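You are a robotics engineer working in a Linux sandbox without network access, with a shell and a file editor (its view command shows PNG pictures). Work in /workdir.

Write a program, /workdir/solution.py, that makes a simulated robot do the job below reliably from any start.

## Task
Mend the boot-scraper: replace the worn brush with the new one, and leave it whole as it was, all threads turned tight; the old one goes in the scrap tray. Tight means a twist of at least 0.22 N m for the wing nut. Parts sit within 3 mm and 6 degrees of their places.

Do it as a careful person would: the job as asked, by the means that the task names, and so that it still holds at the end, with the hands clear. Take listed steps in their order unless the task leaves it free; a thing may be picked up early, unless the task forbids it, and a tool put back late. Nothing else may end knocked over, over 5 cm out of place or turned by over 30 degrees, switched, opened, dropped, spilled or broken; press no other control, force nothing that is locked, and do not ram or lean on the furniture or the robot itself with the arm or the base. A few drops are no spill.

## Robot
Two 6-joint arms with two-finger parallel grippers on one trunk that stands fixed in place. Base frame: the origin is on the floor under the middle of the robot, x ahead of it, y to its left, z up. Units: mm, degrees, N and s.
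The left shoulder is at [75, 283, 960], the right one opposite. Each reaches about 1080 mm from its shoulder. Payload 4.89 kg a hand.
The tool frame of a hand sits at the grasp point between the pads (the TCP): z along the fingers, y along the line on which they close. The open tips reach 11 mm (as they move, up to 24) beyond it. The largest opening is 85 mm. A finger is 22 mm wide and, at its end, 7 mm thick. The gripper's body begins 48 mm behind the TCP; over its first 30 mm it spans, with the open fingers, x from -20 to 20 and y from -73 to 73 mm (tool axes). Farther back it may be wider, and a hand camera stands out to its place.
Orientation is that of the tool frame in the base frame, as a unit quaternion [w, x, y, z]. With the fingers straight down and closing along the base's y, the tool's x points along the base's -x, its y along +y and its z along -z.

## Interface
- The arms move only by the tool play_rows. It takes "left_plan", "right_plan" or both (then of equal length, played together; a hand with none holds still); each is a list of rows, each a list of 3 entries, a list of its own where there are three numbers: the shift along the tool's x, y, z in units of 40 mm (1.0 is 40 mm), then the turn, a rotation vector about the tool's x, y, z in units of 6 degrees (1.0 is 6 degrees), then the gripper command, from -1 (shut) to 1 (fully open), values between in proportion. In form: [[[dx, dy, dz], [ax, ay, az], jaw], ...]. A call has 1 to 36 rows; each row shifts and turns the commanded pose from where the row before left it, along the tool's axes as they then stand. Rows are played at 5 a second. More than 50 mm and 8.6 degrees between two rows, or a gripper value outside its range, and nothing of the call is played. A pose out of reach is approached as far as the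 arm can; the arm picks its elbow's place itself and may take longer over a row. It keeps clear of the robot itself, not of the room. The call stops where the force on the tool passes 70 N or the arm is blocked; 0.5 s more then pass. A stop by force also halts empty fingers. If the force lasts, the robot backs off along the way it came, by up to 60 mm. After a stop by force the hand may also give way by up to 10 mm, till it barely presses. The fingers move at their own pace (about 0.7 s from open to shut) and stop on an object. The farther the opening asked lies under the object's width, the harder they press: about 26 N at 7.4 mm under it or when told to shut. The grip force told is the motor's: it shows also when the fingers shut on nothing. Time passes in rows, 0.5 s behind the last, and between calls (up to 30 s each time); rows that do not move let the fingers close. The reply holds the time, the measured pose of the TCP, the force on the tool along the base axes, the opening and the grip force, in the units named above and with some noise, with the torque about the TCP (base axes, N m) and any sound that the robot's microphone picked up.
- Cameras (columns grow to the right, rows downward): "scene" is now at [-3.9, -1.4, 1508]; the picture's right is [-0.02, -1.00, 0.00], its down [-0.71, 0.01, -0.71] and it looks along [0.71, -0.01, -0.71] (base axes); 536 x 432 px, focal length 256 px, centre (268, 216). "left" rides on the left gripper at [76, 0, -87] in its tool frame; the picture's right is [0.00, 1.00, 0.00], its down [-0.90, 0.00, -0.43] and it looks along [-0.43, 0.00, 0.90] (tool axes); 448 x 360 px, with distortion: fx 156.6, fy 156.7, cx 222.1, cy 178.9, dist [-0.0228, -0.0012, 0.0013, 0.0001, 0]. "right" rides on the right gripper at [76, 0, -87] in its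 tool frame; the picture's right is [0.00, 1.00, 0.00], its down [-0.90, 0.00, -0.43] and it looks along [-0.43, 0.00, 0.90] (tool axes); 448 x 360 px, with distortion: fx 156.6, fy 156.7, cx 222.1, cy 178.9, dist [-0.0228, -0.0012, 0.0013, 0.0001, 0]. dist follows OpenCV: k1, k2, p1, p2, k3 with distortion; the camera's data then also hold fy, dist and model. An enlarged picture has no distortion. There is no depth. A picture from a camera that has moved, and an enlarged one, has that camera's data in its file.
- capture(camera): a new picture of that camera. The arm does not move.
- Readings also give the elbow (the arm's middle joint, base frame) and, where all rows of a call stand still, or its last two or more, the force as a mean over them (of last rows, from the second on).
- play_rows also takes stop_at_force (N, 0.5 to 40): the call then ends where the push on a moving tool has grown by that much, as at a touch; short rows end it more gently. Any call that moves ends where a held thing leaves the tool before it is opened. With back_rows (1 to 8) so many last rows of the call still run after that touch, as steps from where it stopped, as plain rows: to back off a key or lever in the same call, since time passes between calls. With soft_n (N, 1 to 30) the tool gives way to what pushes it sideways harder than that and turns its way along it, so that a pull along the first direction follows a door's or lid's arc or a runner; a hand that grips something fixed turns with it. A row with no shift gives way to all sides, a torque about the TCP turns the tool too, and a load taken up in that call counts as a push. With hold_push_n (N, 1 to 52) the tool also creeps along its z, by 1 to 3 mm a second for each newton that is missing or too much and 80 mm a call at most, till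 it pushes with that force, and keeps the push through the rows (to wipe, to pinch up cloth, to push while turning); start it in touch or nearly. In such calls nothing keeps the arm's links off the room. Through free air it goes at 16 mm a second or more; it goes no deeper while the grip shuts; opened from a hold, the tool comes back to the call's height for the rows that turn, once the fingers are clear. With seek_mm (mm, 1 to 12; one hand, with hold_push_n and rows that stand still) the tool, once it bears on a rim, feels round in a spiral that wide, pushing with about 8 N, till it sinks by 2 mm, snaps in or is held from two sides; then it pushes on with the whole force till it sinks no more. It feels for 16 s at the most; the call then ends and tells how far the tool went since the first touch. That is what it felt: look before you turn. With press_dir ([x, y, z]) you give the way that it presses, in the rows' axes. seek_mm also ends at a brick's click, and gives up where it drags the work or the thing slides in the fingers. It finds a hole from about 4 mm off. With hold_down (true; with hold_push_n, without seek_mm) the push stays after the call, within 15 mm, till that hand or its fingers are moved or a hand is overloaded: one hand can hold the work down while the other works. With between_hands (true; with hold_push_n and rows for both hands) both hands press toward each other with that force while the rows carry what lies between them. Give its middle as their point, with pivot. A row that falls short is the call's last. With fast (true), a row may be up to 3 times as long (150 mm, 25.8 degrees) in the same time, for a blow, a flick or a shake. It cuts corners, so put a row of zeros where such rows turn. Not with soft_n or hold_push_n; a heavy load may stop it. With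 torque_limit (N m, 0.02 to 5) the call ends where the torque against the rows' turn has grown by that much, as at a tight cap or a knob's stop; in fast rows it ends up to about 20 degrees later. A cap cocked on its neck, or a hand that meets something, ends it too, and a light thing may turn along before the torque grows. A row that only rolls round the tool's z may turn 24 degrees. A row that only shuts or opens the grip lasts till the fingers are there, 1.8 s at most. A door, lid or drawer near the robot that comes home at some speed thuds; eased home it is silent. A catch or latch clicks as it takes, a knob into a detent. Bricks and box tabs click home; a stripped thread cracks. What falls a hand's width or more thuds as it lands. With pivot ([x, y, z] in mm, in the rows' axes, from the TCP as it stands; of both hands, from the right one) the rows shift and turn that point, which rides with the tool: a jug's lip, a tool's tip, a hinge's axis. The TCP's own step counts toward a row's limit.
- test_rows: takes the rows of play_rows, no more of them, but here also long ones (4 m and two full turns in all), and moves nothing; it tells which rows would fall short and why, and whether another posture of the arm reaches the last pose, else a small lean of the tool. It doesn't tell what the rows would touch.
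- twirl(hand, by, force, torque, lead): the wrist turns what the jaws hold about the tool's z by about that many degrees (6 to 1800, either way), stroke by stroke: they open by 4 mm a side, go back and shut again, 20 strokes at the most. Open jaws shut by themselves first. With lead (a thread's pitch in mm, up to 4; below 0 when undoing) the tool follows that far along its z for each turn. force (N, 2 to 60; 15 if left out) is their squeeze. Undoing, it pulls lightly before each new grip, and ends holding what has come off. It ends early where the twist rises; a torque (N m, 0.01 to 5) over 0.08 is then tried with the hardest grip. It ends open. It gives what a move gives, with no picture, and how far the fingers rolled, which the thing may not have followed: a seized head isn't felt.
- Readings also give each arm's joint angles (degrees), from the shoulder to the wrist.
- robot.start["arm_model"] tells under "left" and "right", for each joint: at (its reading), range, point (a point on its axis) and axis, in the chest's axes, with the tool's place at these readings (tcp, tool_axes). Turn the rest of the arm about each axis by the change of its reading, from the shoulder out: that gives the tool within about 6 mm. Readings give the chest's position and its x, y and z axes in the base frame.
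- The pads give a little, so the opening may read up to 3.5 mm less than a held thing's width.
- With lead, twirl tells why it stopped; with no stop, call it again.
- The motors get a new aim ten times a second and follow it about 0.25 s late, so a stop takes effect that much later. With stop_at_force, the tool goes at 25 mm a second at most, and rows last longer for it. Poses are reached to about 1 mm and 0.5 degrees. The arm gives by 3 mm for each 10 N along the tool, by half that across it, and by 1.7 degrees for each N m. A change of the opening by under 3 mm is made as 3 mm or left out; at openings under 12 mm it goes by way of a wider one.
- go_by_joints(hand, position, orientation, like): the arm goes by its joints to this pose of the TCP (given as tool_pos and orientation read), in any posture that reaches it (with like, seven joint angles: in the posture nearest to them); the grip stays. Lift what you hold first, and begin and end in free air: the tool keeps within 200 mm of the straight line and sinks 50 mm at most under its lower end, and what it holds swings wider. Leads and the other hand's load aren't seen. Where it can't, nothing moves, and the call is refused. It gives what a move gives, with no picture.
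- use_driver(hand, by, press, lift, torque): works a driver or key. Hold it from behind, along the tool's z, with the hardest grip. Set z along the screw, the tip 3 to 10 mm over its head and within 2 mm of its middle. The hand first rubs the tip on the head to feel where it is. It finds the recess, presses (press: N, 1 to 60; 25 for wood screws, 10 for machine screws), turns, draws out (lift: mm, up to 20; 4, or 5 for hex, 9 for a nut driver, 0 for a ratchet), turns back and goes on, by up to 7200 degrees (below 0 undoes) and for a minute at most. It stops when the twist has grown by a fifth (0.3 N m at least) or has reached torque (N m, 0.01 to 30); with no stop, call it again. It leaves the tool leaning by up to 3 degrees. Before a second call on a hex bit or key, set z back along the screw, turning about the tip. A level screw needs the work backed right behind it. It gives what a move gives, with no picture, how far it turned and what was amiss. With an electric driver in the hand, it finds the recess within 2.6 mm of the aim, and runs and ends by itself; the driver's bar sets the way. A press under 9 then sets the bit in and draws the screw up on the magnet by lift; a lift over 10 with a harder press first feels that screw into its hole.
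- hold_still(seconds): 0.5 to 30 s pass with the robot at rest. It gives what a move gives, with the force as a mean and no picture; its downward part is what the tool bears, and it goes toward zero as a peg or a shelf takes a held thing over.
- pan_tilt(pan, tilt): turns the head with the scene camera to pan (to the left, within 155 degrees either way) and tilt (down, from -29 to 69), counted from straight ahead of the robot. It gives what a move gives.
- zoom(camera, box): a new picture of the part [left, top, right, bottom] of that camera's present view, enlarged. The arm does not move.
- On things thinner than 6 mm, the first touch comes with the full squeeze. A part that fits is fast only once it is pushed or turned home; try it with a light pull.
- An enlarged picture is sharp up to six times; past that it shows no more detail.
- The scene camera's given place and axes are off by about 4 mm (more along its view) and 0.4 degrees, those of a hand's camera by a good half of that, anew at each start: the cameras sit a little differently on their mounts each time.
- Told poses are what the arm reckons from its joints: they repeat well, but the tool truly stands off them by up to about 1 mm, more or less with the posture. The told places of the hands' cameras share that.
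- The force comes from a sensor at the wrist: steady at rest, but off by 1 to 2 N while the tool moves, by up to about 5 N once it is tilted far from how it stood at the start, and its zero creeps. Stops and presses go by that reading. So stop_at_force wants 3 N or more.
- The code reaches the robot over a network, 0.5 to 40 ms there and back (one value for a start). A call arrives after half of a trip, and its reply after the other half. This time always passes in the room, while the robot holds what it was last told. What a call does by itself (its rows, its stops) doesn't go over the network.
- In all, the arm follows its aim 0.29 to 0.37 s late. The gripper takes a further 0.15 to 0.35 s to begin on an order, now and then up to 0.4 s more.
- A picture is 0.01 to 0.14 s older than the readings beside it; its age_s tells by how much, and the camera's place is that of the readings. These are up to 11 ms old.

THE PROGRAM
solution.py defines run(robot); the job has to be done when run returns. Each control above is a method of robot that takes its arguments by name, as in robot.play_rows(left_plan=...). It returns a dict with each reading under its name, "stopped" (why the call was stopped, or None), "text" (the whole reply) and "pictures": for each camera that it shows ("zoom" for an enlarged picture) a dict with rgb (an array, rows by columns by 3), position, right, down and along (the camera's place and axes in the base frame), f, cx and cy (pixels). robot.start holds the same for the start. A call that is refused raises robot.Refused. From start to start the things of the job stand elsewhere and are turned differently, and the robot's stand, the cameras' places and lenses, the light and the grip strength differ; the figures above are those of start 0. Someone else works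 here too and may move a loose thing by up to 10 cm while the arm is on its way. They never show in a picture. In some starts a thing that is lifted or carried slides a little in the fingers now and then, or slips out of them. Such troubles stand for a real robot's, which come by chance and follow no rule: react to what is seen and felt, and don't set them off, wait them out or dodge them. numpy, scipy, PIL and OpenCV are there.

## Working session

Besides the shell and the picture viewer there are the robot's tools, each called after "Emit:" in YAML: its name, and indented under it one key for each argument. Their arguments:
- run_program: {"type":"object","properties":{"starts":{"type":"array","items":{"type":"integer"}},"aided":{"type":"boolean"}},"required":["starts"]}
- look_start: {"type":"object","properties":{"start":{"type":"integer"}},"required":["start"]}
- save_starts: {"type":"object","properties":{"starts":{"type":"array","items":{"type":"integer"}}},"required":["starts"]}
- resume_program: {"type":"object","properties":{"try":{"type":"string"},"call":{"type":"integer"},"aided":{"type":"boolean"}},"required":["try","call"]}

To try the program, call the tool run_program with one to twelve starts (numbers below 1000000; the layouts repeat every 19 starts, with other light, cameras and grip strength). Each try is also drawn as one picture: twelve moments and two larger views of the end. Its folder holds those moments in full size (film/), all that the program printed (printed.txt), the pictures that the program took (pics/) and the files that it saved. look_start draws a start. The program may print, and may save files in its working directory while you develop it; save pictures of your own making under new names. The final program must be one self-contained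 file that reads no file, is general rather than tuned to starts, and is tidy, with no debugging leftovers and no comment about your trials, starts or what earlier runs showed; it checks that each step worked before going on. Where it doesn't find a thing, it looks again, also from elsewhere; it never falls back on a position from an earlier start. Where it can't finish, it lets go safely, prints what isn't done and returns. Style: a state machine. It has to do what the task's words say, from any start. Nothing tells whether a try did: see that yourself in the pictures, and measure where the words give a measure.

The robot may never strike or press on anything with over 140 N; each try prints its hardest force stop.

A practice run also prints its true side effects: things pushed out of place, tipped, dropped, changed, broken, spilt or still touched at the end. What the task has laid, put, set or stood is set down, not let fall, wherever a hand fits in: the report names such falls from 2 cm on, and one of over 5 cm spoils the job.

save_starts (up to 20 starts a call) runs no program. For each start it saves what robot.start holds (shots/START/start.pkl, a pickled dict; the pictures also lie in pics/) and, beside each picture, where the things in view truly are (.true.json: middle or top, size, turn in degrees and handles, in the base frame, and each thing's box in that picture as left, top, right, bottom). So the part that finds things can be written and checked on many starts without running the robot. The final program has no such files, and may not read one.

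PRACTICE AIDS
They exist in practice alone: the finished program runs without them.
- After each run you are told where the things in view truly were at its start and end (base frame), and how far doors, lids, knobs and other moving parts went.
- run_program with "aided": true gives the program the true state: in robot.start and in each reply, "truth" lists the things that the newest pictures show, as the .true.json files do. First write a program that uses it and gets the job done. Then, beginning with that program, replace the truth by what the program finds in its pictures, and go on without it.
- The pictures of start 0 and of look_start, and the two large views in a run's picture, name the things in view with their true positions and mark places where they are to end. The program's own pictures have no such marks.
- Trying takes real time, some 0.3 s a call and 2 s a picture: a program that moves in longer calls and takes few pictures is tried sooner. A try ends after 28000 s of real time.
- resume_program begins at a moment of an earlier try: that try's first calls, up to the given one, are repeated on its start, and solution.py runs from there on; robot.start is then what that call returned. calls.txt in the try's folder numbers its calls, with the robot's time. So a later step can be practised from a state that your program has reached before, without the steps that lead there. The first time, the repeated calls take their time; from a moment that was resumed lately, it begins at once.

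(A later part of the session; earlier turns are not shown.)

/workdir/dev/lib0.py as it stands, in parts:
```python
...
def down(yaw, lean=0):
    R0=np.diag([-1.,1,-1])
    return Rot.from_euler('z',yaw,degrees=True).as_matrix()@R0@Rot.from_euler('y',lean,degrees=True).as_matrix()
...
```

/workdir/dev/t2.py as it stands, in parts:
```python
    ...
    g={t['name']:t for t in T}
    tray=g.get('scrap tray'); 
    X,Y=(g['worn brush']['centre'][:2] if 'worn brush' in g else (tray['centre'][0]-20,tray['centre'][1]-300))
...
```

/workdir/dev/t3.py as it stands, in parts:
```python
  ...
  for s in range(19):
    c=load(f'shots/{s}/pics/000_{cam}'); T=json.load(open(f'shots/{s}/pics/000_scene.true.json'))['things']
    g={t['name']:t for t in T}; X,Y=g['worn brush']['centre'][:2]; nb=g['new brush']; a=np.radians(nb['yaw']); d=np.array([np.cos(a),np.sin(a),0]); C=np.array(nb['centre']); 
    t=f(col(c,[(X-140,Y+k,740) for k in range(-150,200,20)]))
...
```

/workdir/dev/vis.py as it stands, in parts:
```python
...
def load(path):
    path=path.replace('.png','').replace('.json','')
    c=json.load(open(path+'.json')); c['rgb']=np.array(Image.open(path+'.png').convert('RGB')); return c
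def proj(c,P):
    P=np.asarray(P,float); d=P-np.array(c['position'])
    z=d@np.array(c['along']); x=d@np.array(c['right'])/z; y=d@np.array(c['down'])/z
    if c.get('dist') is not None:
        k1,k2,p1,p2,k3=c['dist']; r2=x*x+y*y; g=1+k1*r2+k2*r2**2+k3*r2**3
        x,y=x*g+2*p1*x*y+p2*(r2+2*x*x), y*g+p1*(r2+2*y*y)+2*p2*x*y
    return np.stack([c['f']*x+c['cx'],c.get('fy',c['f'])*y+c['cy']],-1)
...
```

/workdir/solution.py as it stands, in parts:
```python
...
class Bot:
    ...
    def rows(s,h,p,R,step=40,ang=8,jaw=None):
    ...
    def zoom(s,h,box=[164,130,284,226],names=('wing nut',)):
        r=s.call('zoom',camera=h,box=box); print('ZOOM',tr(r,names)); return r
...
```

View /workdir/pics/m.png

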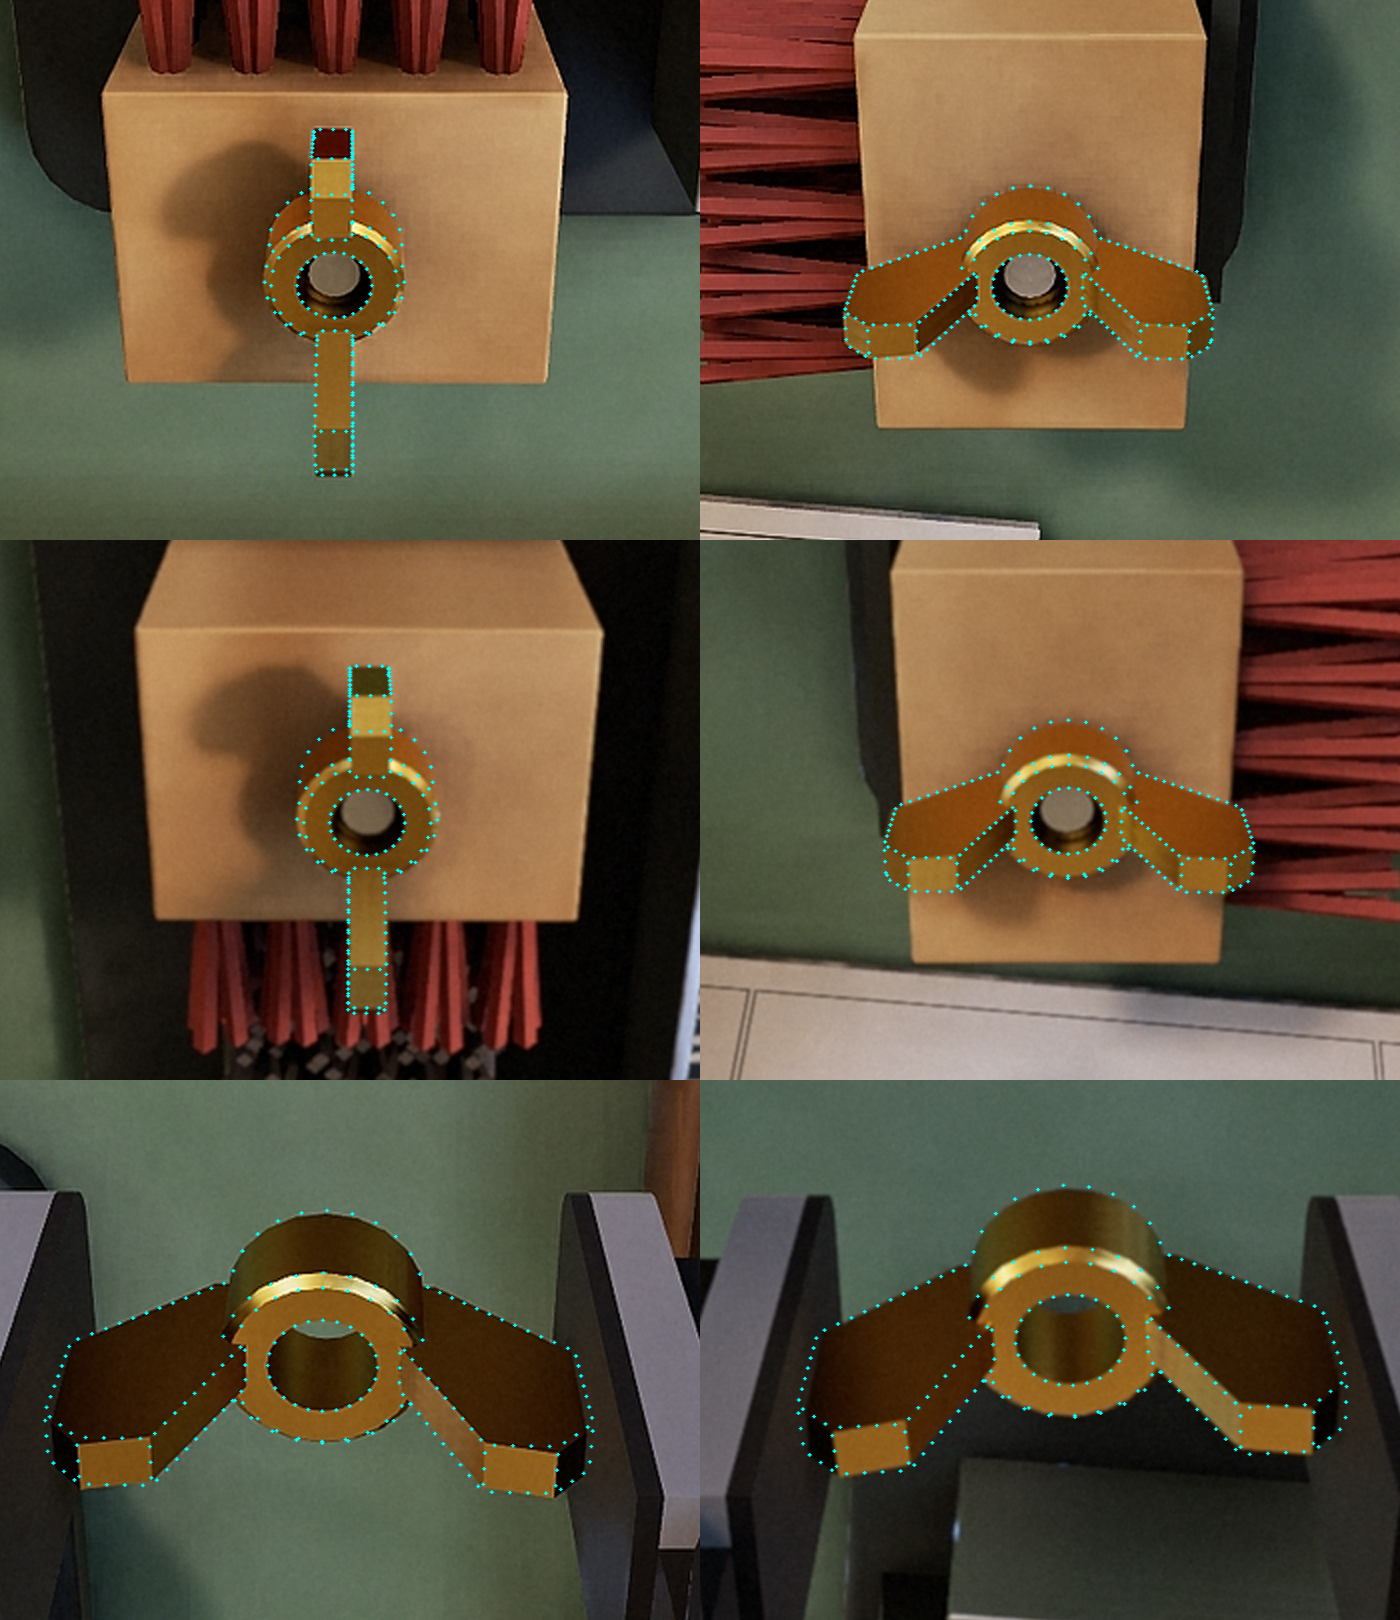

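```bash
cd /workdir && cat > src/a_geom.py <<'E'
"""Mends a boot-scraper: the worn brush is exchanged for the new one.

Units are mm, degrees, N and N m. Poses are 4 x 4 matrices along the axes of the robot's base,
with heights counted from the top of the bench.
"""
import itertools

import cv2
import numpy as np
from scipy import ndimage
from scipy.spatial import ConvexHull
from scipy.spatial.transform import Rotation

BENCH_HEIGHT = 740.0        # nominal; each hand measures it by touch
PLATE_TOP = 12.0
BOARD_THICKNESS = 18.0
BLOCK_HEIGHT = 70.0
BLOCK_TOP = PLATE_TOP + BOARD_THICKNESS + BLOCK_HEIGHT
STUD_TOP = 106.5
STUD_OFFSET = 105.0
THREAD_PITCH = 1.25
TRAY_FLOOR = 4.0


class Trouble(Exception):
    """A step did not go as it was meant to."""


# ---------------------------------------------------------------- poses

DOWN = np.diag([-1.0, 1.0, -1.0, 1.0])


def pose(position=(0, 0, 0), turn=(0, 0, 0)):
    """A pose from a position and a rotation vector."""
    matrix = np.eye(4)
    matrix[:3, :3] = cv2.Rodrigues(np.radians(np.asarray(turn, float)))[0]
    matrix[:3, 3] = position
    return matrix


def upright(position, yaw):
    return pose(position, (0, 0, yaw))


def hand_pose(height, yaw=0.0, lean=0.0):
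    """The tool over a thing's origin, fingers down. A positive lean lifts the hand's camera."""
    return upright((0, 0, height), yaw) @ pose(turn=(0, lean, 0)) @ DOWN


def nudge(delta):
    return pose(delta[:3], delta[3:6])


def inverse(matrix):
    return np.linalg.inv(matrix)


def apply(matrix, points):
    return np.asarray(points, float) @ matrix[:3, :3].T + matrix[:3, 3]


def shifted(matrix, x=0.0, y=0.0, z=0.0):
    """The pose moved along the base's axes."""
    return pose((x, y, z)) @ matrix


def at_height(matrix, height):
    return shifted(matrix, z=height - matrix[2, 3])


def turn_of(matrix):
    return np.degrees(Rotation.from_matrix(matrix[:3, :3]).as_rotvec())


def yaw_of(matrix):
    return np.degrees(np.arctan2(matrix[1, 0] - matrix[0, 1], matrix[0, 0] + matrix[1, 1]))


def tilt_of(matrix):
    return np.degrees(np.arccos(np.clip(matrix[2, 2], -1, 1)))


def wrap(angle, period=360.0):
    return (angle + period / 2) % period - period / 2


def distance(a, b):
    """The level distance between two poses."""
    return float(np.hypot(*(a[:2, 3] - b[:2, 3])))


def angle_between(a, b):
    return float(np.linalg.norm(turn_of(inverse(a) @ b)))


E
cat > src/b_models.py <<'E'
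# ---------------------------------------------------------------- shapes of the things

class Shape:
    """Convex solids, with samples on their edges and on their coloured faces.

    An edge sample is a point, a tangent and, where it shows only as an outline, the surface's normal.
    """

    def __init__(self, spacing):
        self.spacing = spacing
        self.solids = []
        self.corners = np.zeros((0, 3))
        self.edges = np.zeros((0, 9))
        self.patches = []

    def solid(self, corners):
        self.solids.append(np.unique(ConvexHull(corners).equations.round(6), axis=0))
        self.corners = np.vstack([self.corners, corners])

    def line(self, a, b, normal=(0, 0, 0)):
        a, b = np.asarray(a, float), np.asarray(b, float)
        length = np.linalg.norm(b - a)
        count = max(1, int(length / self.spacing))
        points = a + np.outer((np.arange(count) + 0.5) / count, b - a)
        rest = np.tile(np.concatenate([(b - a) / length, normal]), (count, 1))
        self.edges = np.vstack([self.edges, np.hstack([points, rest])])

    def circle(self, centre, radius):
        points = centre + radius * SPOKES
        self.edges = np.vstack([self.edges, np.hstack([points, np.cross([0, 0, 1], SPOKES), 0 * SPOKES])])
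        return points

    def barrel(self, radius, z0, z1):
        for spoke in SPOKES:
            self.line(radius * spoke + (0, 0, z0), radius * spoke + (0, 0, z1), spoke)

    def prism(self, outline, y0, y1, edged=True):
        """An outline in x and z, drawn out along y."""
        near, far = ([(x, y, z) for x, z in outline] for y in (y0, y1))
        self.solid(np.array(near + far, float))
        for i in range(len(outline) if edged else 0):
            self.line(near[i - 1], near[i])
            self.line(far[i - 1], far[i])
            self.line(near[i], far[i])

    def box(self, x, y, z, edged=True):
        self.prism([(x[0], z[0]), (x[1], z[0]), (x[1], z[1]), (x[0], z[1])], *y, edged)

    def rim(self, x, y, z, rounding):
        """The straight parts of a level rectangle with rounded corners."""
        for side in (0, 1):
            self.line((x[side], y[0] + rounding, z), (x[side], y[1] - rounding, z))
            self.line((x[0] + rounding, y[side], z), (x[1] - rounding, y[side], z))

    def patch(self, colour, x, y, z, hollow=None):
        """A level rectangle of one colour, or a band of width `hollow` along its border."""
        grid = np.array(list(itertools.product(
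            *(np.linspace(lo, hi, int((hi - lo) / self.spacing) + 2) for lo, hi in (x, y)), [z])))
        if hollow:
            inside = np.minimum(grid[:, :2] - (x[0], y[0]), (x[1], y[1]) - grid[:, :2]).min(1)
            grid = grid[inside <= hollow]
        self.patches.append((colour, grid))


SPOKES = np.array([(np.cos(angle), np.sin(angle), 0.0) for angle in np.radians(np.arange(0, 360, 15))])


def nut_shape():
    """The wings lie along x."""
    shape = Shape(1.2)
    shape.solid(np.vstack([shape.circle((0, 0, 0), 8.0), shape.circle((0, 0, 9.4), 8.0),
                           shape.circle((0, 0, 10.2), 7.3)]))
    shape.circle((0, 0, 10.2), 4.3)
    shape.barrel(8.0, 0, 9.4)
    wing = [(6, 0), (19.6, 10.5), (20, 19.4), (17.2, 22), (12, 22), (6.1, 10.2)]
    for sign in (1, -1):
        shape.prism([(sign * x, z) for x, z in wing], -2.05, 2.05)
        shape.patch("brass", sorted((sign * 10, sign * 18)), (-1, 1), 16)
        shape.patch("bench", sorted((sign * 14, sign * 26)), (-14, 14), 0, hollow=2)
    shape.patch("brass", (-5, 5), (-6, 6), 8, hollow=2)
    shape.patch("bench", (-32, 32), (-24, 24), 0, hollow=4)
    return shape


def block_shape():
    """A side brush; its bristles point along x."""
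    shape = Shape(3.0)
    shape.box((-20, 20), (-27, 27), (0, BLOCK_HEIGHT))
    shape.box((20, 43), (-24, 24), (27, 66), edged=False)
    shape.circle((0, 0, BLOCK_HEIGHT), 5.0)
    shape.patch("wood", (-17, 17), (-24, 24), BLOCK_HEIGHT, hollow=10)
    shape.patch("red", (24, 39), (-21, 21), 62)
    shape.patch("bench", (-36, 58), (-43, 43), 0, hollow=10)
    return shape


def brush_shape(board, bristles):
    """It lies along x."""
    shape = Shape(4.0)
    shape.box((-125, 125), (-27, 27), (0, BOARD_THICKNESS))
    shape.box((-78, 78), (-27, 27), (BOARD_THICKNESS, 42), edged=False)
    for sign in (1, -1):
        shape.circle((sign * STUD_OFFSET, 0, BOARD_THICKNESS), 5.0)
        shape.patch(board, sorted((sign * 84, sign * 122)), (-24, 24), BOARD_THICKNESS)
    shape.patch(bristles, (-72, 72), (-22, 22), 36)
    shape.patch("bench", (-143, 143), (-45, 45), 0, hollow=13)
    return shape


def scraper_shape():
    """The studs stand on y, and the blade runs along them at negative x."""
    shape = Shape(5.0)
    shape.box((-86, 59), (-145, 145), (0, PLATE_TOP), edged=False)
    shape.box((-57, -54), (-125, 125), (PLATE_TOP, 60), edged=False)
    shape.box((-27, 27), (-130, 130), (PLATE_TOP, 56), edged=False)
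    for sign in (1, -1):
        shape.box((-27, 27), sorted((sign * 62, sign * 125)), (56, BLOCK_TOP), edged=False)
    shape.rim((-86, 59), (-145, 145), PLATE_TOP / 2, 25)
    shape.patch("dark", (-83, 56), (-142, 142), PLATE_TOP, hollow=14)
    shape.patch("dark", (-55, -55), (-115, 115), 60.5)
    shape.patches.pop()
    shape.patch("bench", (-104, 77), (-163, 163), 0, hollow=14)
    return shape


def tray_shape():
    """It lies along x."""
    shape = Shape(5.0)
    shape.box((-150, 150), (-55, 55), (0, 30), edged=False)
    shape.rim((-150, 150), (-55, 55), 30, 15)
    shape.patch("brown", (-146, 146), (-51, 51), 30, hollow=18)
    shape.patch("bench", (-168, 168), (-73, 73), 0, hollow=14)
    return shape


def stud_shape():
    """The threaded tip; the origin is on its top."""
    shape = Shape(1.0)
    shape.solid(np.vstack([shape.circle((0, 0, 0), 3.0), shape.circle((0, 0, -1), 4.0), 4.0 * SPOKES - (0, 0, 7)]))
    shape.barrel(4.0, -6, -1)
    return shape


def gripper_solids(opening):
    """What hides things from the hand's camera, in the tool's axes."""
    shape, half = Shape(1.0), opening / 2
    tip = fingertip_reach(opening)
    for sign in (1, -1):
        shape.box((-12, 12), sorted((sign * (half + 0.3), sign * (half + 9))), (tip - 39, tip + 1), edged=False)
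        link = [(half + 2, tip - 26), (half + 20, tip - 26), (half + 33, tip - 50), (60, -85), (5, -85)]
        shape.solid(np.array([(x, sign * y, z) for y, z in link for x in (-21, 21)], float))
    shape.box((-36, 36), (-45, 45), (-140, -66), edged=False)
    return shape.solids


def fingertip_reach(opening):
    """How far the fingertips stand beyond the tool's origin."""
    return float(np.interp(opening, (0, 16, 32, 54, 70, 85), (24, 24, 23.2, 19.7, 16, 11)))


def hidden(points, eye, solids):
    """Which points have one of the solids between them and the eye."""
    covered = np.zeros(len(points), bool)
    for planes in solids:
        start = points @ planes[:, :3].T + planes[:, 3] + 0.12
        rate = (eye - points) @ planes[:, :3].T
        rate[np.abs(rate) < 1e-9] = 1e-9
        crossing = -start / rate
        enter = np.where(rate < 0, crossing, 0).max(1).clip(0)
        leave = np.where(rate > 0, crossing, 1).min(1).clip(None, 1)
        covered |= enter < leave
    return covered


def placed(solids, at):
    """The solids' planes, carried to a pose."""
    return [planes @ inverse(at) for planes in solids]


E
cat > src/c_view.py <<'E'
# ---------------------------------------------------------------- pictures

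class View:
    """A picture with its camera. `mount` corrects the camera's told pose, in the camera's axes."""

    def __init__(self, picture, bench, mount=None, blockers=()):
        self.rgb = np.asarray(picture["rgb"], np.float32)
        self.told = np.eye(4)
        axes = np.array([picture["right"], picture["down"], picture["along"]], float).T
        self.told[:3, :3] = Rotation.from_matrix(axes).as_matrix()
        self.told[:3, 3] = np.subtract(picture["position"], (0, 0, bench))
        self.mount = np.zeros(6) if mount is None else mount
        self.focal = np.array([picture["f"], picture.get("fy") or picture["f"]], float)
        self.centre = np.array([picture["cx"], picture["cy"]], float) - 0.5
        self.dist = picture.get("dist")
        self.size = np.array(self.rgb.shape[1::-1])
        self.blockers = list(blockers)
        self.smooth = cv2.GaussianBlur(np.sqrt(self.rgb + 8), (0, 0), 0.8)

    def camera(self, mount=None):
        return self.told @ nudge(self.mount if mount is None else mount)

    def eye(self):
        return self.camera()[:3, 3]

    def pixels(self, points, mount=None):
        local = apply(inverse(self.camera(mount)), points)
        flat = local[..., :2] / np.maximum(local[..., 2:], 1.0)
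        if self.dist is not None:
            k1, k2, p1, p2, k3 = self.dist
            x, y = flat[..., 0].clip(-2.5, 2.5), flat[..., 1].clip(-2.5, 2.5)
            r2 = np.minimum(x * x + y * y, 6.0)
            gain = 1 + r2 * (k1 + r2 * (k2 + r2 * k3))
            flat = np.stack([x * gain + 2 * p1 * x * y + p2 * (r2 + 2 * x * x),
                             y * gain + 2 * p2 * x * y + p1 * (r2 + 2 * y * y)], -1)
        return flat * self.focal + self.centre

    def sees(self, points, margin=4):
        """Which points lie in the picture and behind none of the blockers."""
        pixels = self.pixels(points)
        inside = ((pixels > margin) & (pixels < self.size - 1 - margin)).all(-1)
        return inside & ~hidden(points, self.eye(), self.blockers)

    def scale(self, point):
        """Pixels per mm at a point."""
        return self.focal[0] / max(apply(inverse(self.camera()), point)[2], 1.0)

    def box_round(self, points, margin):
        """The zoom box that shows the points with a margin (mm) round them."""
        pixels = self.pixels(points).clip(0, self.size)
        low, high = pixels.min(0), pixels.max(0)
        span = high - low + 2 * margin * self.scale(np.mean(points, axis=0))
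        half = self.size * np.clip((span / self.size).max(), 1 / 6, 1) / 2
        middle = np.clip((low + high) / 2, half, self.size - half)
        return [int(round(value)) for value in (*(middle - half), *(middle + half))]


def sample(image, pixels, border=cv2.BORDER_REPLICATE):
    """The image's values at an array of pixels."""
    flat = pixels.reshape(-1, 2).astype(np.float32)
    padded = np.vstack([flat, np.zeros((-len(flat) % 512, 2), np.float32)]).reshape(-1, 512, 2)
    values = cv2.remap(image, padded, None, cv2.INTER_LINEAR, borderMode=border)
    return values.reshape(-1, *image.shape[2:])[:len(flat)].reshape(pixels.shape[:-1] + image.shape[2:])


# ---------------------------------------------------------------- measuring by edges

def visible_edges(shape, at, view):
    """The shape's edge samples that the view shows, with their normals in the picture."""
    points, tangents, surfaces = shape.edges[:, :3], shape.edges[:, 3:6], shape.edges[:, 6:]
    eye = apply(inverse(at), view.eye())
    across = np.cross(eye - points, tangents)
    outline = np.abs((across * surfaces).sum(1)) > 0.99 * np.linalg.norm(across, axis=1)
    along = view.pixels(apply(at, points + 0.1 * tangents)) - view.pixels(apply(at, points))
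    length = np.linalg.norm(along, axis=1)
    keep = (outline | ~surfaces.any(1)) & (length > 0.03 * view.scale(at[:3, 3]))
    keep &= ~hidden(points, eye, shape.solids) & view.sees(apply(at, points))
    along = along[keep] / length[keep, None]
    return points[keep], np.stack([-along[:, 1], along[:, 0]], 1)


def nearest_edges(view, pixels, normals, reach):
    """For each pixel the offset of the likeliest edge along its normal, and how clear that is (0 to 1)."""
    offsets = np.arange(-np.ceil(reach) - 1, np.ceil(reach) + 1.01, 0.5)
    tangents = np.stack([normals[:, 1], -normals[:, 0]], 1)
    line = pixels[:, None] + offsets[:, None] * normals[:, None]
    colours = sum(sample(view.smooth, line + side * tangents[:, None]) for side in (-1.2, 0, 1.2)) / 3
    contrast = np.linalg.norm(colours[:, 2:] - colours[:, :-2], axis=2)
    offsets, left, middle, right = offsets[2:-2], contrast[:, :-2], contrast[:, 1:-1], contrast[:, 2:]
    clearness = (middle ** 2 / (middle ** 2 + 0.5 ** 2)) * ((middle >= left) & (middle > right))
    merit = clearness * np.sqrt(middle) * np.exp(-1.5 * (offsets / reach) ** 2)
    pick = np.arange(len(pixels)), merit.argmax(1)
    bend = np.minimum(left[pick] - 2 * middle[pick] + right[pick], -1e-6)
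    between = np.clip(0.5 * (left[pick] - right[pick]) / bend, -0.5, 0.5)
    return offsets[pick[1]] + 0.5 * between, clearness[pick]


def fit_edges(shape, start, views, spread, axes=None, reaches=(2.0, 1.2, 0.8, 0.5, 0.4), mount_spread=()):
    """Moves the shape until its edges lie on those in the views.

    `spread` tells how far it may stray from `start` along and about the `axes` (a pose; by default
    the base's axes at the shape); `reaches` are the search widths (mm) of the passes. With
    `mount_spread`, the views' shared mount correction is fitted as well.
    Returns the pose and the share of the edges that were matched.
    """
    axes = pose(start[:3, 3]) if axes is None else axes
    local = inverse(axes) @ start
    spreads = np.concatenate([spread, mount_spread]).clip(1e-4)
    state = np.concatenate([np.zeros(6), views[0].mount])[:len(spreads)]
    matched = 0.0
    for reach in reaches:
        at, found = axes @ nudge(state) @ local, []
        for view in views:
            points, normals = visible_edges(shape, at, view)
            if len(points) >= 12:
                pixels, width = view.pixels(apply(at, points)), max(reach * view.scale(at[:3, 3]), 1.6)
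                offsets, clearness = nearest_edges(view, pixels, normals, width)
                found.append((view, points, normals, pixels + offsets[:, None] * normals, clearness, width))
        if not found:
            return start, 0.0

        def misses(values):
            trial, mount = axes @ nudge(values) @ local, values[6:] if len(mount_spread) else None
            return np.concatenate([((view.pixels(apply(trial, points), mount) - goals) * normals).sum(1) / width
                                   for view, points, normals, goals, _, width in found])

        clearness = np.concatenate([entry[4] for entry in found])
        miss = misses(state)
        slopes = np.stack([(misses(state + 0.01 * unit) - miss) / 0.01 for unit in np.eye(len(state))], 1)
        step = np.zeros(len(state))
        for cut in (1.0, 0.7, 0.5, 0.4, 0.3, 0.3):
            weights = clearness / (1 + ((miss + slopes @ step) / cut) ** 2) ** 2
            step = -np.linalg.solve(slopes.T @ (slopes * weights[:, None]) + np.diag(spreads ** -2.0),
                                    slopes.T @ (weights * miss) + state / spreads ** 2)
        state += step
        if len(mount_spread):
            views[0].mount[:] = state[6:]
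        matched = float(np.mean(clearness * (np.abs(miss + slopes @ step) < 0.6)))
    return axes @ nudge(state) @ local, matched


def search_edges(shape, start, view, ranges, axes=None):
    """The pose with most edge contrast on a grid round `start`; `ranges` are the grid's half widths."""
    axes = pose(start[:3, 3]) if axes is None else axes
    step = max(shape.spacing / 2, max(ranges[:3]) / 18)
    turn_step = np.degrees(1.5 * step / np.linalg.norm(shape.corners, axis=1).max())
    grids = [np.linspace(-half, half, 2 * int(np.ceil(half / size)) + 1)
             for half, size in zip(ranges, [step] * 3 + [turn_step] * 3)]
    shifts = np.array(list(itertools.product(*grids[:3]))) @ axes[:3, :3].T
    turned = [axes @ pose(turn=turn) @ inverse(axes) @ start for turn in itertools.product(*grids[3:])]
    dx, dy = (cv2.Sobel(view.smooth, cv2.CV_32F, *order, scale=0.125) for order in ((1, 0), (0, 1)))
    tensor = np.stack([(dx * dx).sum(2), (dx * dy).sum(2), (dy * dy).sum(2)], 2)
    tensor /= tensor[..., :1] + tensor[..., 2:] + 0.2
    tensor = cv2.GaussianBlur(tensor, (0, 0), max(0.35 * step * view.scale(start[:3, 3]), 0.5))
    scores = np.zeros((len(turned), len(shifts)))
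    for row, at in zip(scores, turned):
        points, normals = visible_edges(shape, at, view)
        if len(points) >= 12:
            every = max(1, len(points) // 90)
            points, (nx, ny) = points[::every], normals[::every].T
            values = sample(tensor, view.pixels(apply(at, points) + shifts[:, None]), cv2.BORDER_CONSTANT)
            across = values[..., 0] * nx * nx + 2 * values[..., 1] * nx * ny + values[..., 2] * ny * ny
            row[:] = (2 * across - values[..., 0] - values[..., 2]).mean(1)
    turn, shift = np.unravel_index(scores.argmax(), scores.shape)
    return shifted(turned[turn], *shifts[shift])


def measure(shape, start, view, ranges, axes=None):
    """Searches for the shape near `start` and fits it; returns the pose and the matched share."""
    best = search_edges(shape, start, view, ranges, axes)
    step = max(shape.spacing / 2, max(ranges[:3]) / 18)
    reaches = [max(share * step, 0.4) for share in (1.4, 1.0, 0.6, 0.4, 0.3)]
    return fit_edges(shape, best, [view], np.minimum(ranges, 3.0), axes, reaches)


E
cat > src/d_colour.py <<'E'
# ---------------------------------------------------------------- finding by colours

# Log red over green, log blue over green and log brightness, each against the bench: middles, spreads.
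COLOURS = {
    "bench": ((0.0, 0.0, -0.1), (0.09, 0.11, 0.45)),
    "wood": ((0.48, -0.26, 0.05), (0.13, 0.14, 0.38)),
    "straw": ((0.54, -0.62, -0.55), (0.13, 0.22, 0.6)),
    "brown": ((0.66, -0.3, -0.85), (0.14, 0.16, 0.35)),
    "red": ((1.05, 0.1, -0.8), (0.25, 0.2, 0.55)),
    "dark": ((0.24, 0.08, -1.25), (0.17, 0.18, 0.55)),
    "white": ((0.2, 0.14, 0.5), (0.13, 0.13, 0.4)),
}
MIXTURES = {"brass": ("wood", "straw", "brown"), "worn": ("dark", "brown")}
UNSEEN = 0.25


class Plan:
    """A view laid out as a map of the bench round a place, with each cell's likely colour."""

    def __init__(self, view, middle, halves, cell):
        self.view, self.cell = view, cell
        lines = [centre + np.arange(-half, half + 1e-6, cell) for centre, half in zip(middle, halves)]
        self.grid = np.stack(np.meshgrid(*lines, [0.0], indexing="ij"), -1)[:, :, 0]
        self.layers = {}
        logs = np.log(cv2.GaussianBlur(view.rgb, (0, 0), max(0.6, 0.3 * cell * view.scale((*middle, 0)))) + 6)
        tones = np.stack([logs[..., 0] - logs[..., 1], logs[..., 2] - logs[..., 1], logs[..., 1]], -1)
        found = sample(tones, view.pixels(self.grid))[self.seen(0.0)]
        green = found[(found[:, 0] < -0.03) & (found[:, 1] < -0.03) & (found[:, 2] > 3.7)]
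        tones -= np.median(green, axis=0) if len(green) > 20 else (-0.2, -0.2, 4.7)
        odds = {name: np.exp(-0.5 * (((tones - mean) / spread) ** 2).sum(-1)).astype(np.float32)
                for name, (mean, spread) in COLOURS.items()}
        total = sum(odds.values()) + 0.004
        self.shares = {name: value / total for name, value in odds.items()}

    def seen(self, height):
        return self.view.sees((self.grid + (0, 0, height)).reshape(-1, 3), 1).reshape(self.grid.shape[:2])

    def layer(self, colour, height):
        """How likely each cell is to show the colour, at a height."""
        if (colour, height) not in self.layers:
            share = sum(self.shares[name] for name in MIXTURES.get(colour, [colour]))
            values = sample(share, self.view.pixels(self.grid + (0, 0, height)))
            self.layers[colour, height] = np.where(self.seen(height), values, UNSEEN).astype(np.float32)
        return self.layers[colour, height]

    def find(self, shape, yaws, avoid=()):
        """The upright pose at which the shape's patches show their colours best, and how well (0 to 1)."""
        eye = self.view.eye() - self.grid.mean((0, 1))
        reach = int(max(np.linalg.norm(points[:, :2], axis=1).max() for _, points in shape.patches) / self.cell) + 1
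        allowed = np.ones(self.grid.shape[:2], bool)
        for other in avoid:
            allowed &= np.linalg.norm(self.grid[..., :2] - other[:2, 3], axis=-1) > 25
        best = (None, 0.0)
        for yaw in yaws:
            turn, logs = upright((0, 0, 0), yaw), []
            for colour, points in shape.patches:
                shown = points[~hidden(points + (0, 0, 0.2), apply(turn.T, eye), shape.solids)]
                shown = points if colour != "bench" and len(shown) < 4 else shown
                if len(shown):
                    kernel = np.zeros((2 * reach + 1, 2 * reach + 1), np.float32)
                    cells = np.rint(apply(turn, shown)[:, :2] / self.cell).astype(int) + reach
                    np.add.at(kernel, tuple(cells.T), 1 / len(shown))
                    mean = cv2.filter2D(self.layer(colour, points[0, 2]), -1, kernel, borderType=cv2.BORDER_CONSTANT)
                    logs.append(np.log(mean.clip(0.02)))
            scores = np.exp(np.mean(logs, axis=0)) * allowed
            peak = np.unravel_index(scores.argmax(), scores.shape)
            if scores[peak] > best[1]:
                best = (upright(self.grid[peak], yaw), float(scores[peak]))
        return best

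    def clearance(self):
        """For each cell how far it is to the nearest thing that is not bare bench."""
        bare = ndimage.median_filter(self.layer("bench", 0.0), 3) > 0.4
        return ndimage.distance_transform_edt(np.pad(bare, 1))[1:-1, 1:-1] * self.cell


E
python3 - <<'E'
import re
s=open('/workdir/src/b_models.py').read()
s=s.replace('''    shape.patch("dark", (-55, -55), (-115, 115), 60.5)
    shape.patches.pop()
''','')
open('/workdir/src/b_models.py','w').write(s)
E
cat > dev/common.py <<'E'
import sys,glob,json,time,pickle; sys.path.insert(0,'/workdir/dev')
from vis import load
from PIL import Image
exec(''.join(open(f).read() for f in sorted(glob.glob('/workdir/src/*.py'))))
np.set_printoptions(precision=2,suppress=True,linewidth=200)
def overlay(view,items,k=2,text=None):
    im=cv2.resize(view.rgb.astype(np.uint8),None,fx=k,fy=k,interpolation=cv2.INTER_CUBIC)
    for shape,at in items:
        pts,_=visible_edges(shape,at,view)
        for p in view.pixels(apply(at,pts)): cv2.circle(im,(int(((p[0]+.5)*k-.5)*16),int(((p[1]+.5)*k-.5)*16)),int(10*max(k,1.4)),(0,255,255),-1,cv2.LINE_AA,4)
    if text: cv2.putText(im,text,(3,14),0,.45,(255,255,0),1,cv2.LINE_AA)
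    return im
def sheet(ims,cols,out='/workdir/pics/m.png'):
    h=max(i.shape[0] for i in ims); w=max(i.shape[1] for i in ims)
    W=np.zeros((h*((len(ims)+cols-1)//cols),w*cols,3),np.uint8)
    for k,i in enumerate(ims): W[(k//cols)*h:(k//cols)*h+i.shape[0],(k%cols)*w:(k%cols)*w+i.shape[1]]=i
    Image.fromarray(W).save(out)
E
cat > dev/t5.py <<'E'
exec(open('/workdir/dev/common.py').read())
S,T,N=scraper_shape(),tray_shape(),brush_shape('wood','straw')
for s in range(19):
    g={t['name']:t for t in json.load(open(f'shots/{s}/pics/000_scene.true.json'))['things']}
    X,Y=g['worn brush']['centre'][:2]; nb=g['new brush']
    t=time.process_time()
    v=View(load(f'shots/{s}/pics/000_scene'),740); p=Plan(v,(800,0),(400,800),5)
    a,q=p.find(S,np.arange(-45,46,3)); b,r=p.find(T,np.arange(-90,90,4)); c,u=p.find(N,np.arange(-90,90,4))
    print(s,a[:2,3]-(X,Y),round(yaw_of(a)),round(q,2),'|',b[:2,3]-(X+20,Y+300),round(yaw_of(b)),round(r,2),'|',c[:2,3]-nb['centre'][:2],round(wrap(yaw_of(c)-nb['yaw'],180)),round(u,2),round(time.process_time()-t,1))
E
python3 dev/t5.py
```

```text
0 [-5.  5.] 0 0.79 | [-15.   0.] 2 0.63 | [-9. -2.] -1 0.75 1.2
1 [-5.  0.] 0 0.86 | [-5.  5.] 2 0.69 | [-19.   1.] -1 0.42 1.1
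2 [0. 0.] 0 0.87 | [-10.   5.] 2 0.7 | [5. 2.] -3 0.75 1.1
3 [-5.  0.] 0 0.82 | [-5.  0.] -2 0.59 | [2. 0.] -2 0.67 1.1
4 [-10.   0.] 0 0.86 | [-20.   0.] 2 0.65 | [-11.   1.] -2 0.68 1.2
5 [  0. -10.] 0 0.83 | [ 0. -5.] 2 0.68 | [  3. -17.] -1 0.65 1.1
6 [5. 5.] 0 0.86 | [-5.  5.] 2 0.68 | [ 4. 10.] 2 0.72 1.1
7 [-5. 10.] 0 0.83 | [-5. 15.] 2 0.64 | [-4.  7.] -2 0.74 1.2
8 [-5.  0.] 0 0.87 | [-5.  5.] 2 0.67 | [-3.  4.] -2 0.74 1.2
9 [15. -5.] 0 0.79 | [5. 0.] 2 0.65 | [19. -5.] 1 0.72 1.2
10 [0. 0.] 0 0.88 | [-10.   0.] 2 0.68 | [ 6. -3.] -1 0.68 1.1
11 [-5. -5.] 0 0.81 | [-15.  -5.] 2 0.63 | [-7. -6.] 0 0.75 1.1
12 [-10.   5.] 0 0.88 | [-20.   5.] 2 0.69 | [-16.  10.] 1 0.71 1.1
13 [5. 0.] 0 0.82 | [-10.   0.] 2 0.59 | [ 0. -6.] -2 0.73 1.1
14 [5. 0.] 0 0.81 | [0. 0.] 2 0.65 | [ 5. -5.] 2 0.78 1.1
15 [10.  0.] 0 0.78 | [0. 5.] 2 0.65 | [ 4. -1.] -2 0.76 1.2
16 [-5. 10.] 0 0.88 | [-15.  15.] 2 0.72 | [-2. 12.] 0 0.67 1.1
17 [0. 0.] 0 0.87 | [-15.   5.] 2 0.59 | [0. 2.] 1 0.53 1.2
18 [ -5. -10.] 0 0.85 | [-20.  -5.] 2 0.63 | [-1. -7.] -2 0.74 1.1
```

```bash
cd /workdir && cat > src/e_arm.py <<'E'
# ---------------------------------------------------------------- the arms

OPEN = 85.0
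ARM_LENGTH, WRIST_OFFSET, WRIST_LINK, HAND_LENGTH = 817.0, 134.0, 100.0, 242.0
WRIST_TURN = 165.0          # either way from the arm's plane
TRAVEL_HEIGHT = 150.0       # of an empty hand over the scraper


class Arm:
    """One arm with its gripper and camera."""

    def __init__(self, robot, side):
        self.robot, self.side = robot, side
        self.sign = 1 if side == "left" else -1
        self.shoulder = np.add(robot.start["chest position"], robot.start["arm_model"][side]["point"][0])
        self.reading = robot.start
        self.opening = OPEN
        self.bench = BENCH_HEIGHT
        self.mount = np.zeros(6)
        self.calibrated = False
        self.resting = False
        self.held = None
        self.lens = View(robot.start["pictures"][side], self.bench, self.mount)
        self.lens.told = inverse(self.tool) @ self.lens.told

    def read(self, name):
        return np.array(self.reading[f"{self.side}_{name}"], float)

    @property
    def tool(self):
        tool = pose(self.read("tool_pos") - (0, 0, self.bench))
        tool[:3, :3] = Rotation.from_quat(np.roll(self.read("orientation"), -1)).as_matrix()
        return tool

    @property
    def width(self):
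        return float(self.read("grip_width"))

    # reach

    def wrist(self, tool):
        """The wrist as seen from the shoulder, and the bearing of the arm's plane."""
        wrist = apply(tool, (0, 0, -HAND_LENGTH)) + (0, 0, self.bench) - self.shoulder
        aside = np.arcsin(min(WRIST_OFFSET / np.hypot(*wrist[:2]), 1.0))
        return wrist, np.degrees(np.arctan2(wrist[1], wrist[0]) + self.sign * aside)

    def spare_reach(self, tool):
        wrist, bearing = self.wrist(tool)
        outward, normal, _ = upright((0, 0, 0), bearing)[:3, :3].T
        link = np.cross(tool[:3, 2], normal)
        forearm_end = wrist - WRIST_LINK * link / np.linalg.norm(link)
        return ARM_LENGTH - np.hypot(forearm_end @ outward, forearm_end[2])

    def within_reach(self, tool):
        """The pose, drawn toward the shoulder as far as needed."""
        while self.spare_reach(tool) < 6:
            wrist = self.wrist(tool)[0]
            tool = shifted(tool, *(-3 * wrist[:2] / np.hypot(*wrist[:2])))
        return tool

    def twist(self, tool):
        """How far the hand is turned from the arm's plane."""
        return wrap(yaw_of(tool @ DOWN) - self.wrist(tool)[1])

    # rows

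    def row(self, shift=(0, 0, 0), turn=(0, 0, 0)):
        return [[float(mm) / 40 for mm in shift], [float(angle) / 6 for angle in turn], 2 * self.opening / OPEN - 1]

    def rows_to(self, goal, step=40.0):
        """Rows along a straight line; the hand turns the way that its wrist allows."""
        ends = []
        for tool in (self.tool, goal):
            yaw = self.wrist(tool)[1] + self.twist(tool)
            ends.append(np.array([*tool[:3, 3], *turn_of(upright((0, 0, 0), -yaw) @ tool @ DOWN), yaw]))
        change = ends[1] - ends[0]
        needed = max(np.linalg.norm(change[:3]) / step, (np.linalg.norm(change[3:6]) + abs(change[6])) / 8, 1)
        way = [upright(point[:3], point[6]) @ pose(turn=point[3:6]) @ DOWN
               for point in np.linspace(*ends, int(np.ceil(needed)) + 1)]
        return [self.row(move[:3, 3], turn_of(move)) for move in (inverse(a) @ b for a, b in zip(way, way[1:]))]

    def roll_rows(self, angle, step=22.5, pitch=0.0):
        """Rows that roll the hand; a positive angle drives a right-hand thread in."""
        count = int(np.ceil(abs(angle) / step - 1e-6))
        return [self.row((0, 0, pitch * angle / 360 / count), (0, 0, angle / count)) for _ in range(count)]

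    def play(self, rows, **options):
        """Plays rows; tells whether the stop asked for in the options ended them."""
        self.resting = False
        for first in range(0, len(rows), 36):
            try:
                self.reading = self.robot.play_rows(**{f"{self.side}_plan": rows[first:first + 36]}, **options)
            except self.robot.Refused as refusal:
                raise Trouble(f"a move was refused: {refusal}")
            stopped = self.reading["stopped"]
            if self.held and (self.width < 6 or "left the tool" in (stopped or "")):
                raise Trouble(f"the {self.held.name} left the fingers")
            if stopped and not options:
                raise Trouble(f"the {self.side} arm was stopped: {stopped}")
            if stopped:
                return True
        return False

    # moves

    def move(self, goal, step=40.0):
        self.play(self.rows_to(goal, step))
        if np.linalg.norm(self.tool[:3, 3] - goal[:3, 3]) > 10:
            raise Trouble(f"the {self.side} hand did not get to its goal")

    def settle(self, goal):
        """Moves to the goal and takes out what the joints' friction leaves."""
        for _ in range(5):
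            self.move(goal, 20)
            if distance(self.tool, goal) < 0.35 and angle_between(self.tool, goal) < 0.2:
                return

    def feel(self, goal, force, step=1.0):
        """Moves slowly toward the goal; tells whether it met that force on the way."""
        return self.play(self.rows_to(goal, step), stop_at_force=force)

    def safe_height(self):
        """The height of the tool at which the hand and its load pass over the scraper."""
        if not self.held:
            return TRAVEL_HEIGHT
        lowest = apply(self.tool @ self.held.in_hand, self.held.shape.corners)[:, 2].min()
        return max(self.tool[2, 3] - lowest + STUD_TOP + 8, TRAVEL_HEIGHT - 10)

    def rise(self):
        if self.tool[2, 3] < self.safe_height() - 3:
            self.move(at_height(self.tool, self.safe_height()), 25)

    def travel(self, goal):
        """Goes to the goal, over the top of the work unless it is close by."""
        if distance(self.tool, goal) > 25 or angle_between(self.tool, goal) > 20:
            self.rise()
            if goal[2, 3] < self.safe_height() - 3:
                self.move(at_height(goal, self.safe_height()))
        self.move(goal, 30 if self.held else 40)

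    def grip(self, opening):
        if opening != self.opening:
            self.opening = opening
            self.play([self.row()])

    def shut_on(self, width, name):
        self.grip(0.0)
        if abs(self.width - width) > 4:
            raise Trouble(f"the fingers did not get the {name}")

    def torque(self):
        """The torque about the tool's z, as a mean of some readings at rest."""
        values = []
        for _ in range(3):
            self.play([self.row()] * 2)
            values.append(self.read("ft_torque") @ self.tool[:3, 2])
        return float(np.mean(values))

    # camera

    def look(self, points=None, margin=0.0, past_load=True):
        """A picture: the whole view, or enlarged round the points."""
        if points is None:
            picture = self.robot.capture(camera=self.side)["pictures"][self.side]
        else:
            box = self.lens.box_round(apply(inverse(self.tool), points), margin)
            picture = self.robot.zoom(camera=self.side, box=box)["pictures"]["zoom"]
        blockers = placed(gripper_solids(self.width), self.tool)
        if self.held and past_load:
            blockers += placed(self.held.shape.solids, self.tool @ self.held.in_hand)
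        return View(picture, self.bench, self.mount, blockers)

    def aimed_at(self, tool, point, ahead, aside=(0, 0)):
        """The pose shifted so that the camera has the point that far ahead of it, then by `aside`."""
        camera = (tool @ self.lens.camera())[:2, 3]
        backward = tool[:2, 0] / np.hypot(*tool[:2, 0])
        return self.within_reach(shifted(tool, *(point[:2] + ahead * backward + aside[:2] - camera)))


E
cat > src/f_things.py <<'E'
# ---------------------------------------------------------------- the things of the job

@dataclass(frozen=True)
class Kind:
    """How a kind of part is taken."""
    width: float            # between the pads
    opening: float          # of the fingers round it
    grip_height: float      # of the tool over its foot
    grip_yaws: tuple
    hover: float            # of the tool over the grip, for a look
    leans: tuple            # of the tool, to gain reach


NUT = Kind(40.0, 58.0, 25.0, (90, -90), 35.0, (0,))
BLOCK = Kind(54.0, 70.0, 58.0, (0,), 70.0, (0, -10, 10, -16, 16))
BRUSH = Kind(54.0, 66.0, 25.0, (0, 180), 130.0, (0, 10, 15, 20, 25, 30))
HUB_WIDTH, HUB_OPENING, HUB_GRIP_HEIGHT = 16.0, 52.0, 26.5


class Thing:
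    """Something on the bench. `period` is the turn after which it looks the same."""

    def __init__(self, name, shape, period):
        self.name, self.shape, self.period = name, shape, period
        self.at = None
        self.measured = False

    def corners(self):
        return apply(self.at, self.shape.corners)


class Part(Thing):
    """A part of the scraper. `seat` is its place in the scraper's axes; `stud` is +1, -1 or 0 for both.

    `where` is one of "seat", "thread", "hand", "bench" and "tray".
    """

    def __init__(self, name, kind, shape, arm, stud, height, where="seat"):
        super().__init__(name, shape, 360 // len(kind.grip_yaws))
        self.kind, self.arm, self.stud, self.where = kind, arm, stud, where
        self.seat = upright((0, stud * STUD_OFFSET, height), -90 * (stud or 1))
        self.in_hand = None


E
sed -i 's/^import itertools$/import itertools\nfrom dataclasses import dataclass/' src/a_geom.py
cat > src/g_sight.py <<'E'
# ---------------------------------------------------------------- seeing where things are

COLOUR_MATCH = 0.4
EDGE_MATCH = 0.4
STUD = stud_shape()


class Workplace:
    """The arms, the things, and the ways of finding out where the things are."""

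    def __init__(self, robot):
        self.robot = robot
        self.arms = left, right = Arm(robot, "left"), Arm(robot, "right")
        self.scraper = Thing("boot-scraper", scraper_shape(), 360)
        self.tray = Thing("scrap tray", tray_shape(), 180)
        self.worn = Part("worn brush", BRUSH, brush_shape("worn", "worn"), left, 0, PLATE_TOP)
        self.new = Part("new brush", BRUSH, brush_shape("wood", "straw"), right, 0, PLATE_TOP, "bench")
        self.blocks = {arm.sign: Part(f"{arm.side} side brush", BLOCK, block_shape(), arm, arm.sign,
                                      BLOCK_TOP - BLOCK_HEIGHT) for arm in self.arms}
        self.nuts = {arm.sign: Part(f"{arm.side} wing nut", NUT, nut_shape(), arm, arm.sign, BLOCK_TOP)
                     for arm in self.arms}

    def seat(self, part):
        return self.scraper.at @ part.seat

    def stud(self, side):
        return self.scraper.at @ pose((0, side * STUD_OFFSET, STUD_TOP))

    def note_stud(self, side, at):
        """Shifts the scraper so that this stud stands at the pose."""
        self.scraper.at = shifted(self.scraper.at, *(at[:2, 3] - self.stud(side)[:2, 3]))

    def rest(self, arm):
        """Takes the hand out of the other hand's way and out of the head's view."""
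        if not arm.resting:
            middle = 0.0 if self.scraper.at is None else self.scraper.at[1, 3]
            hold = at_height(arm.tool, 0) if arm.held else hand_pose(0)
            arm.travel(shifted(hold, 480 - hold[0, 3], middle + arm.sign * 420 - hold[1, 3], 200 if arm.held else 340))
            arm.resting = True

    # rough places

    def head_plans(self, middle, halves, cell):
        """Maps from the head's camera: as it stands, then turned."""
        corners = np.array([(middle[0] + x * halves[0], middle[1] + y * halves[1], 0)
                            for x in (-1, 1) for y in (-1, 1)])
        for pan in (None, 0, 25, -25):
            for arm in self.arms:
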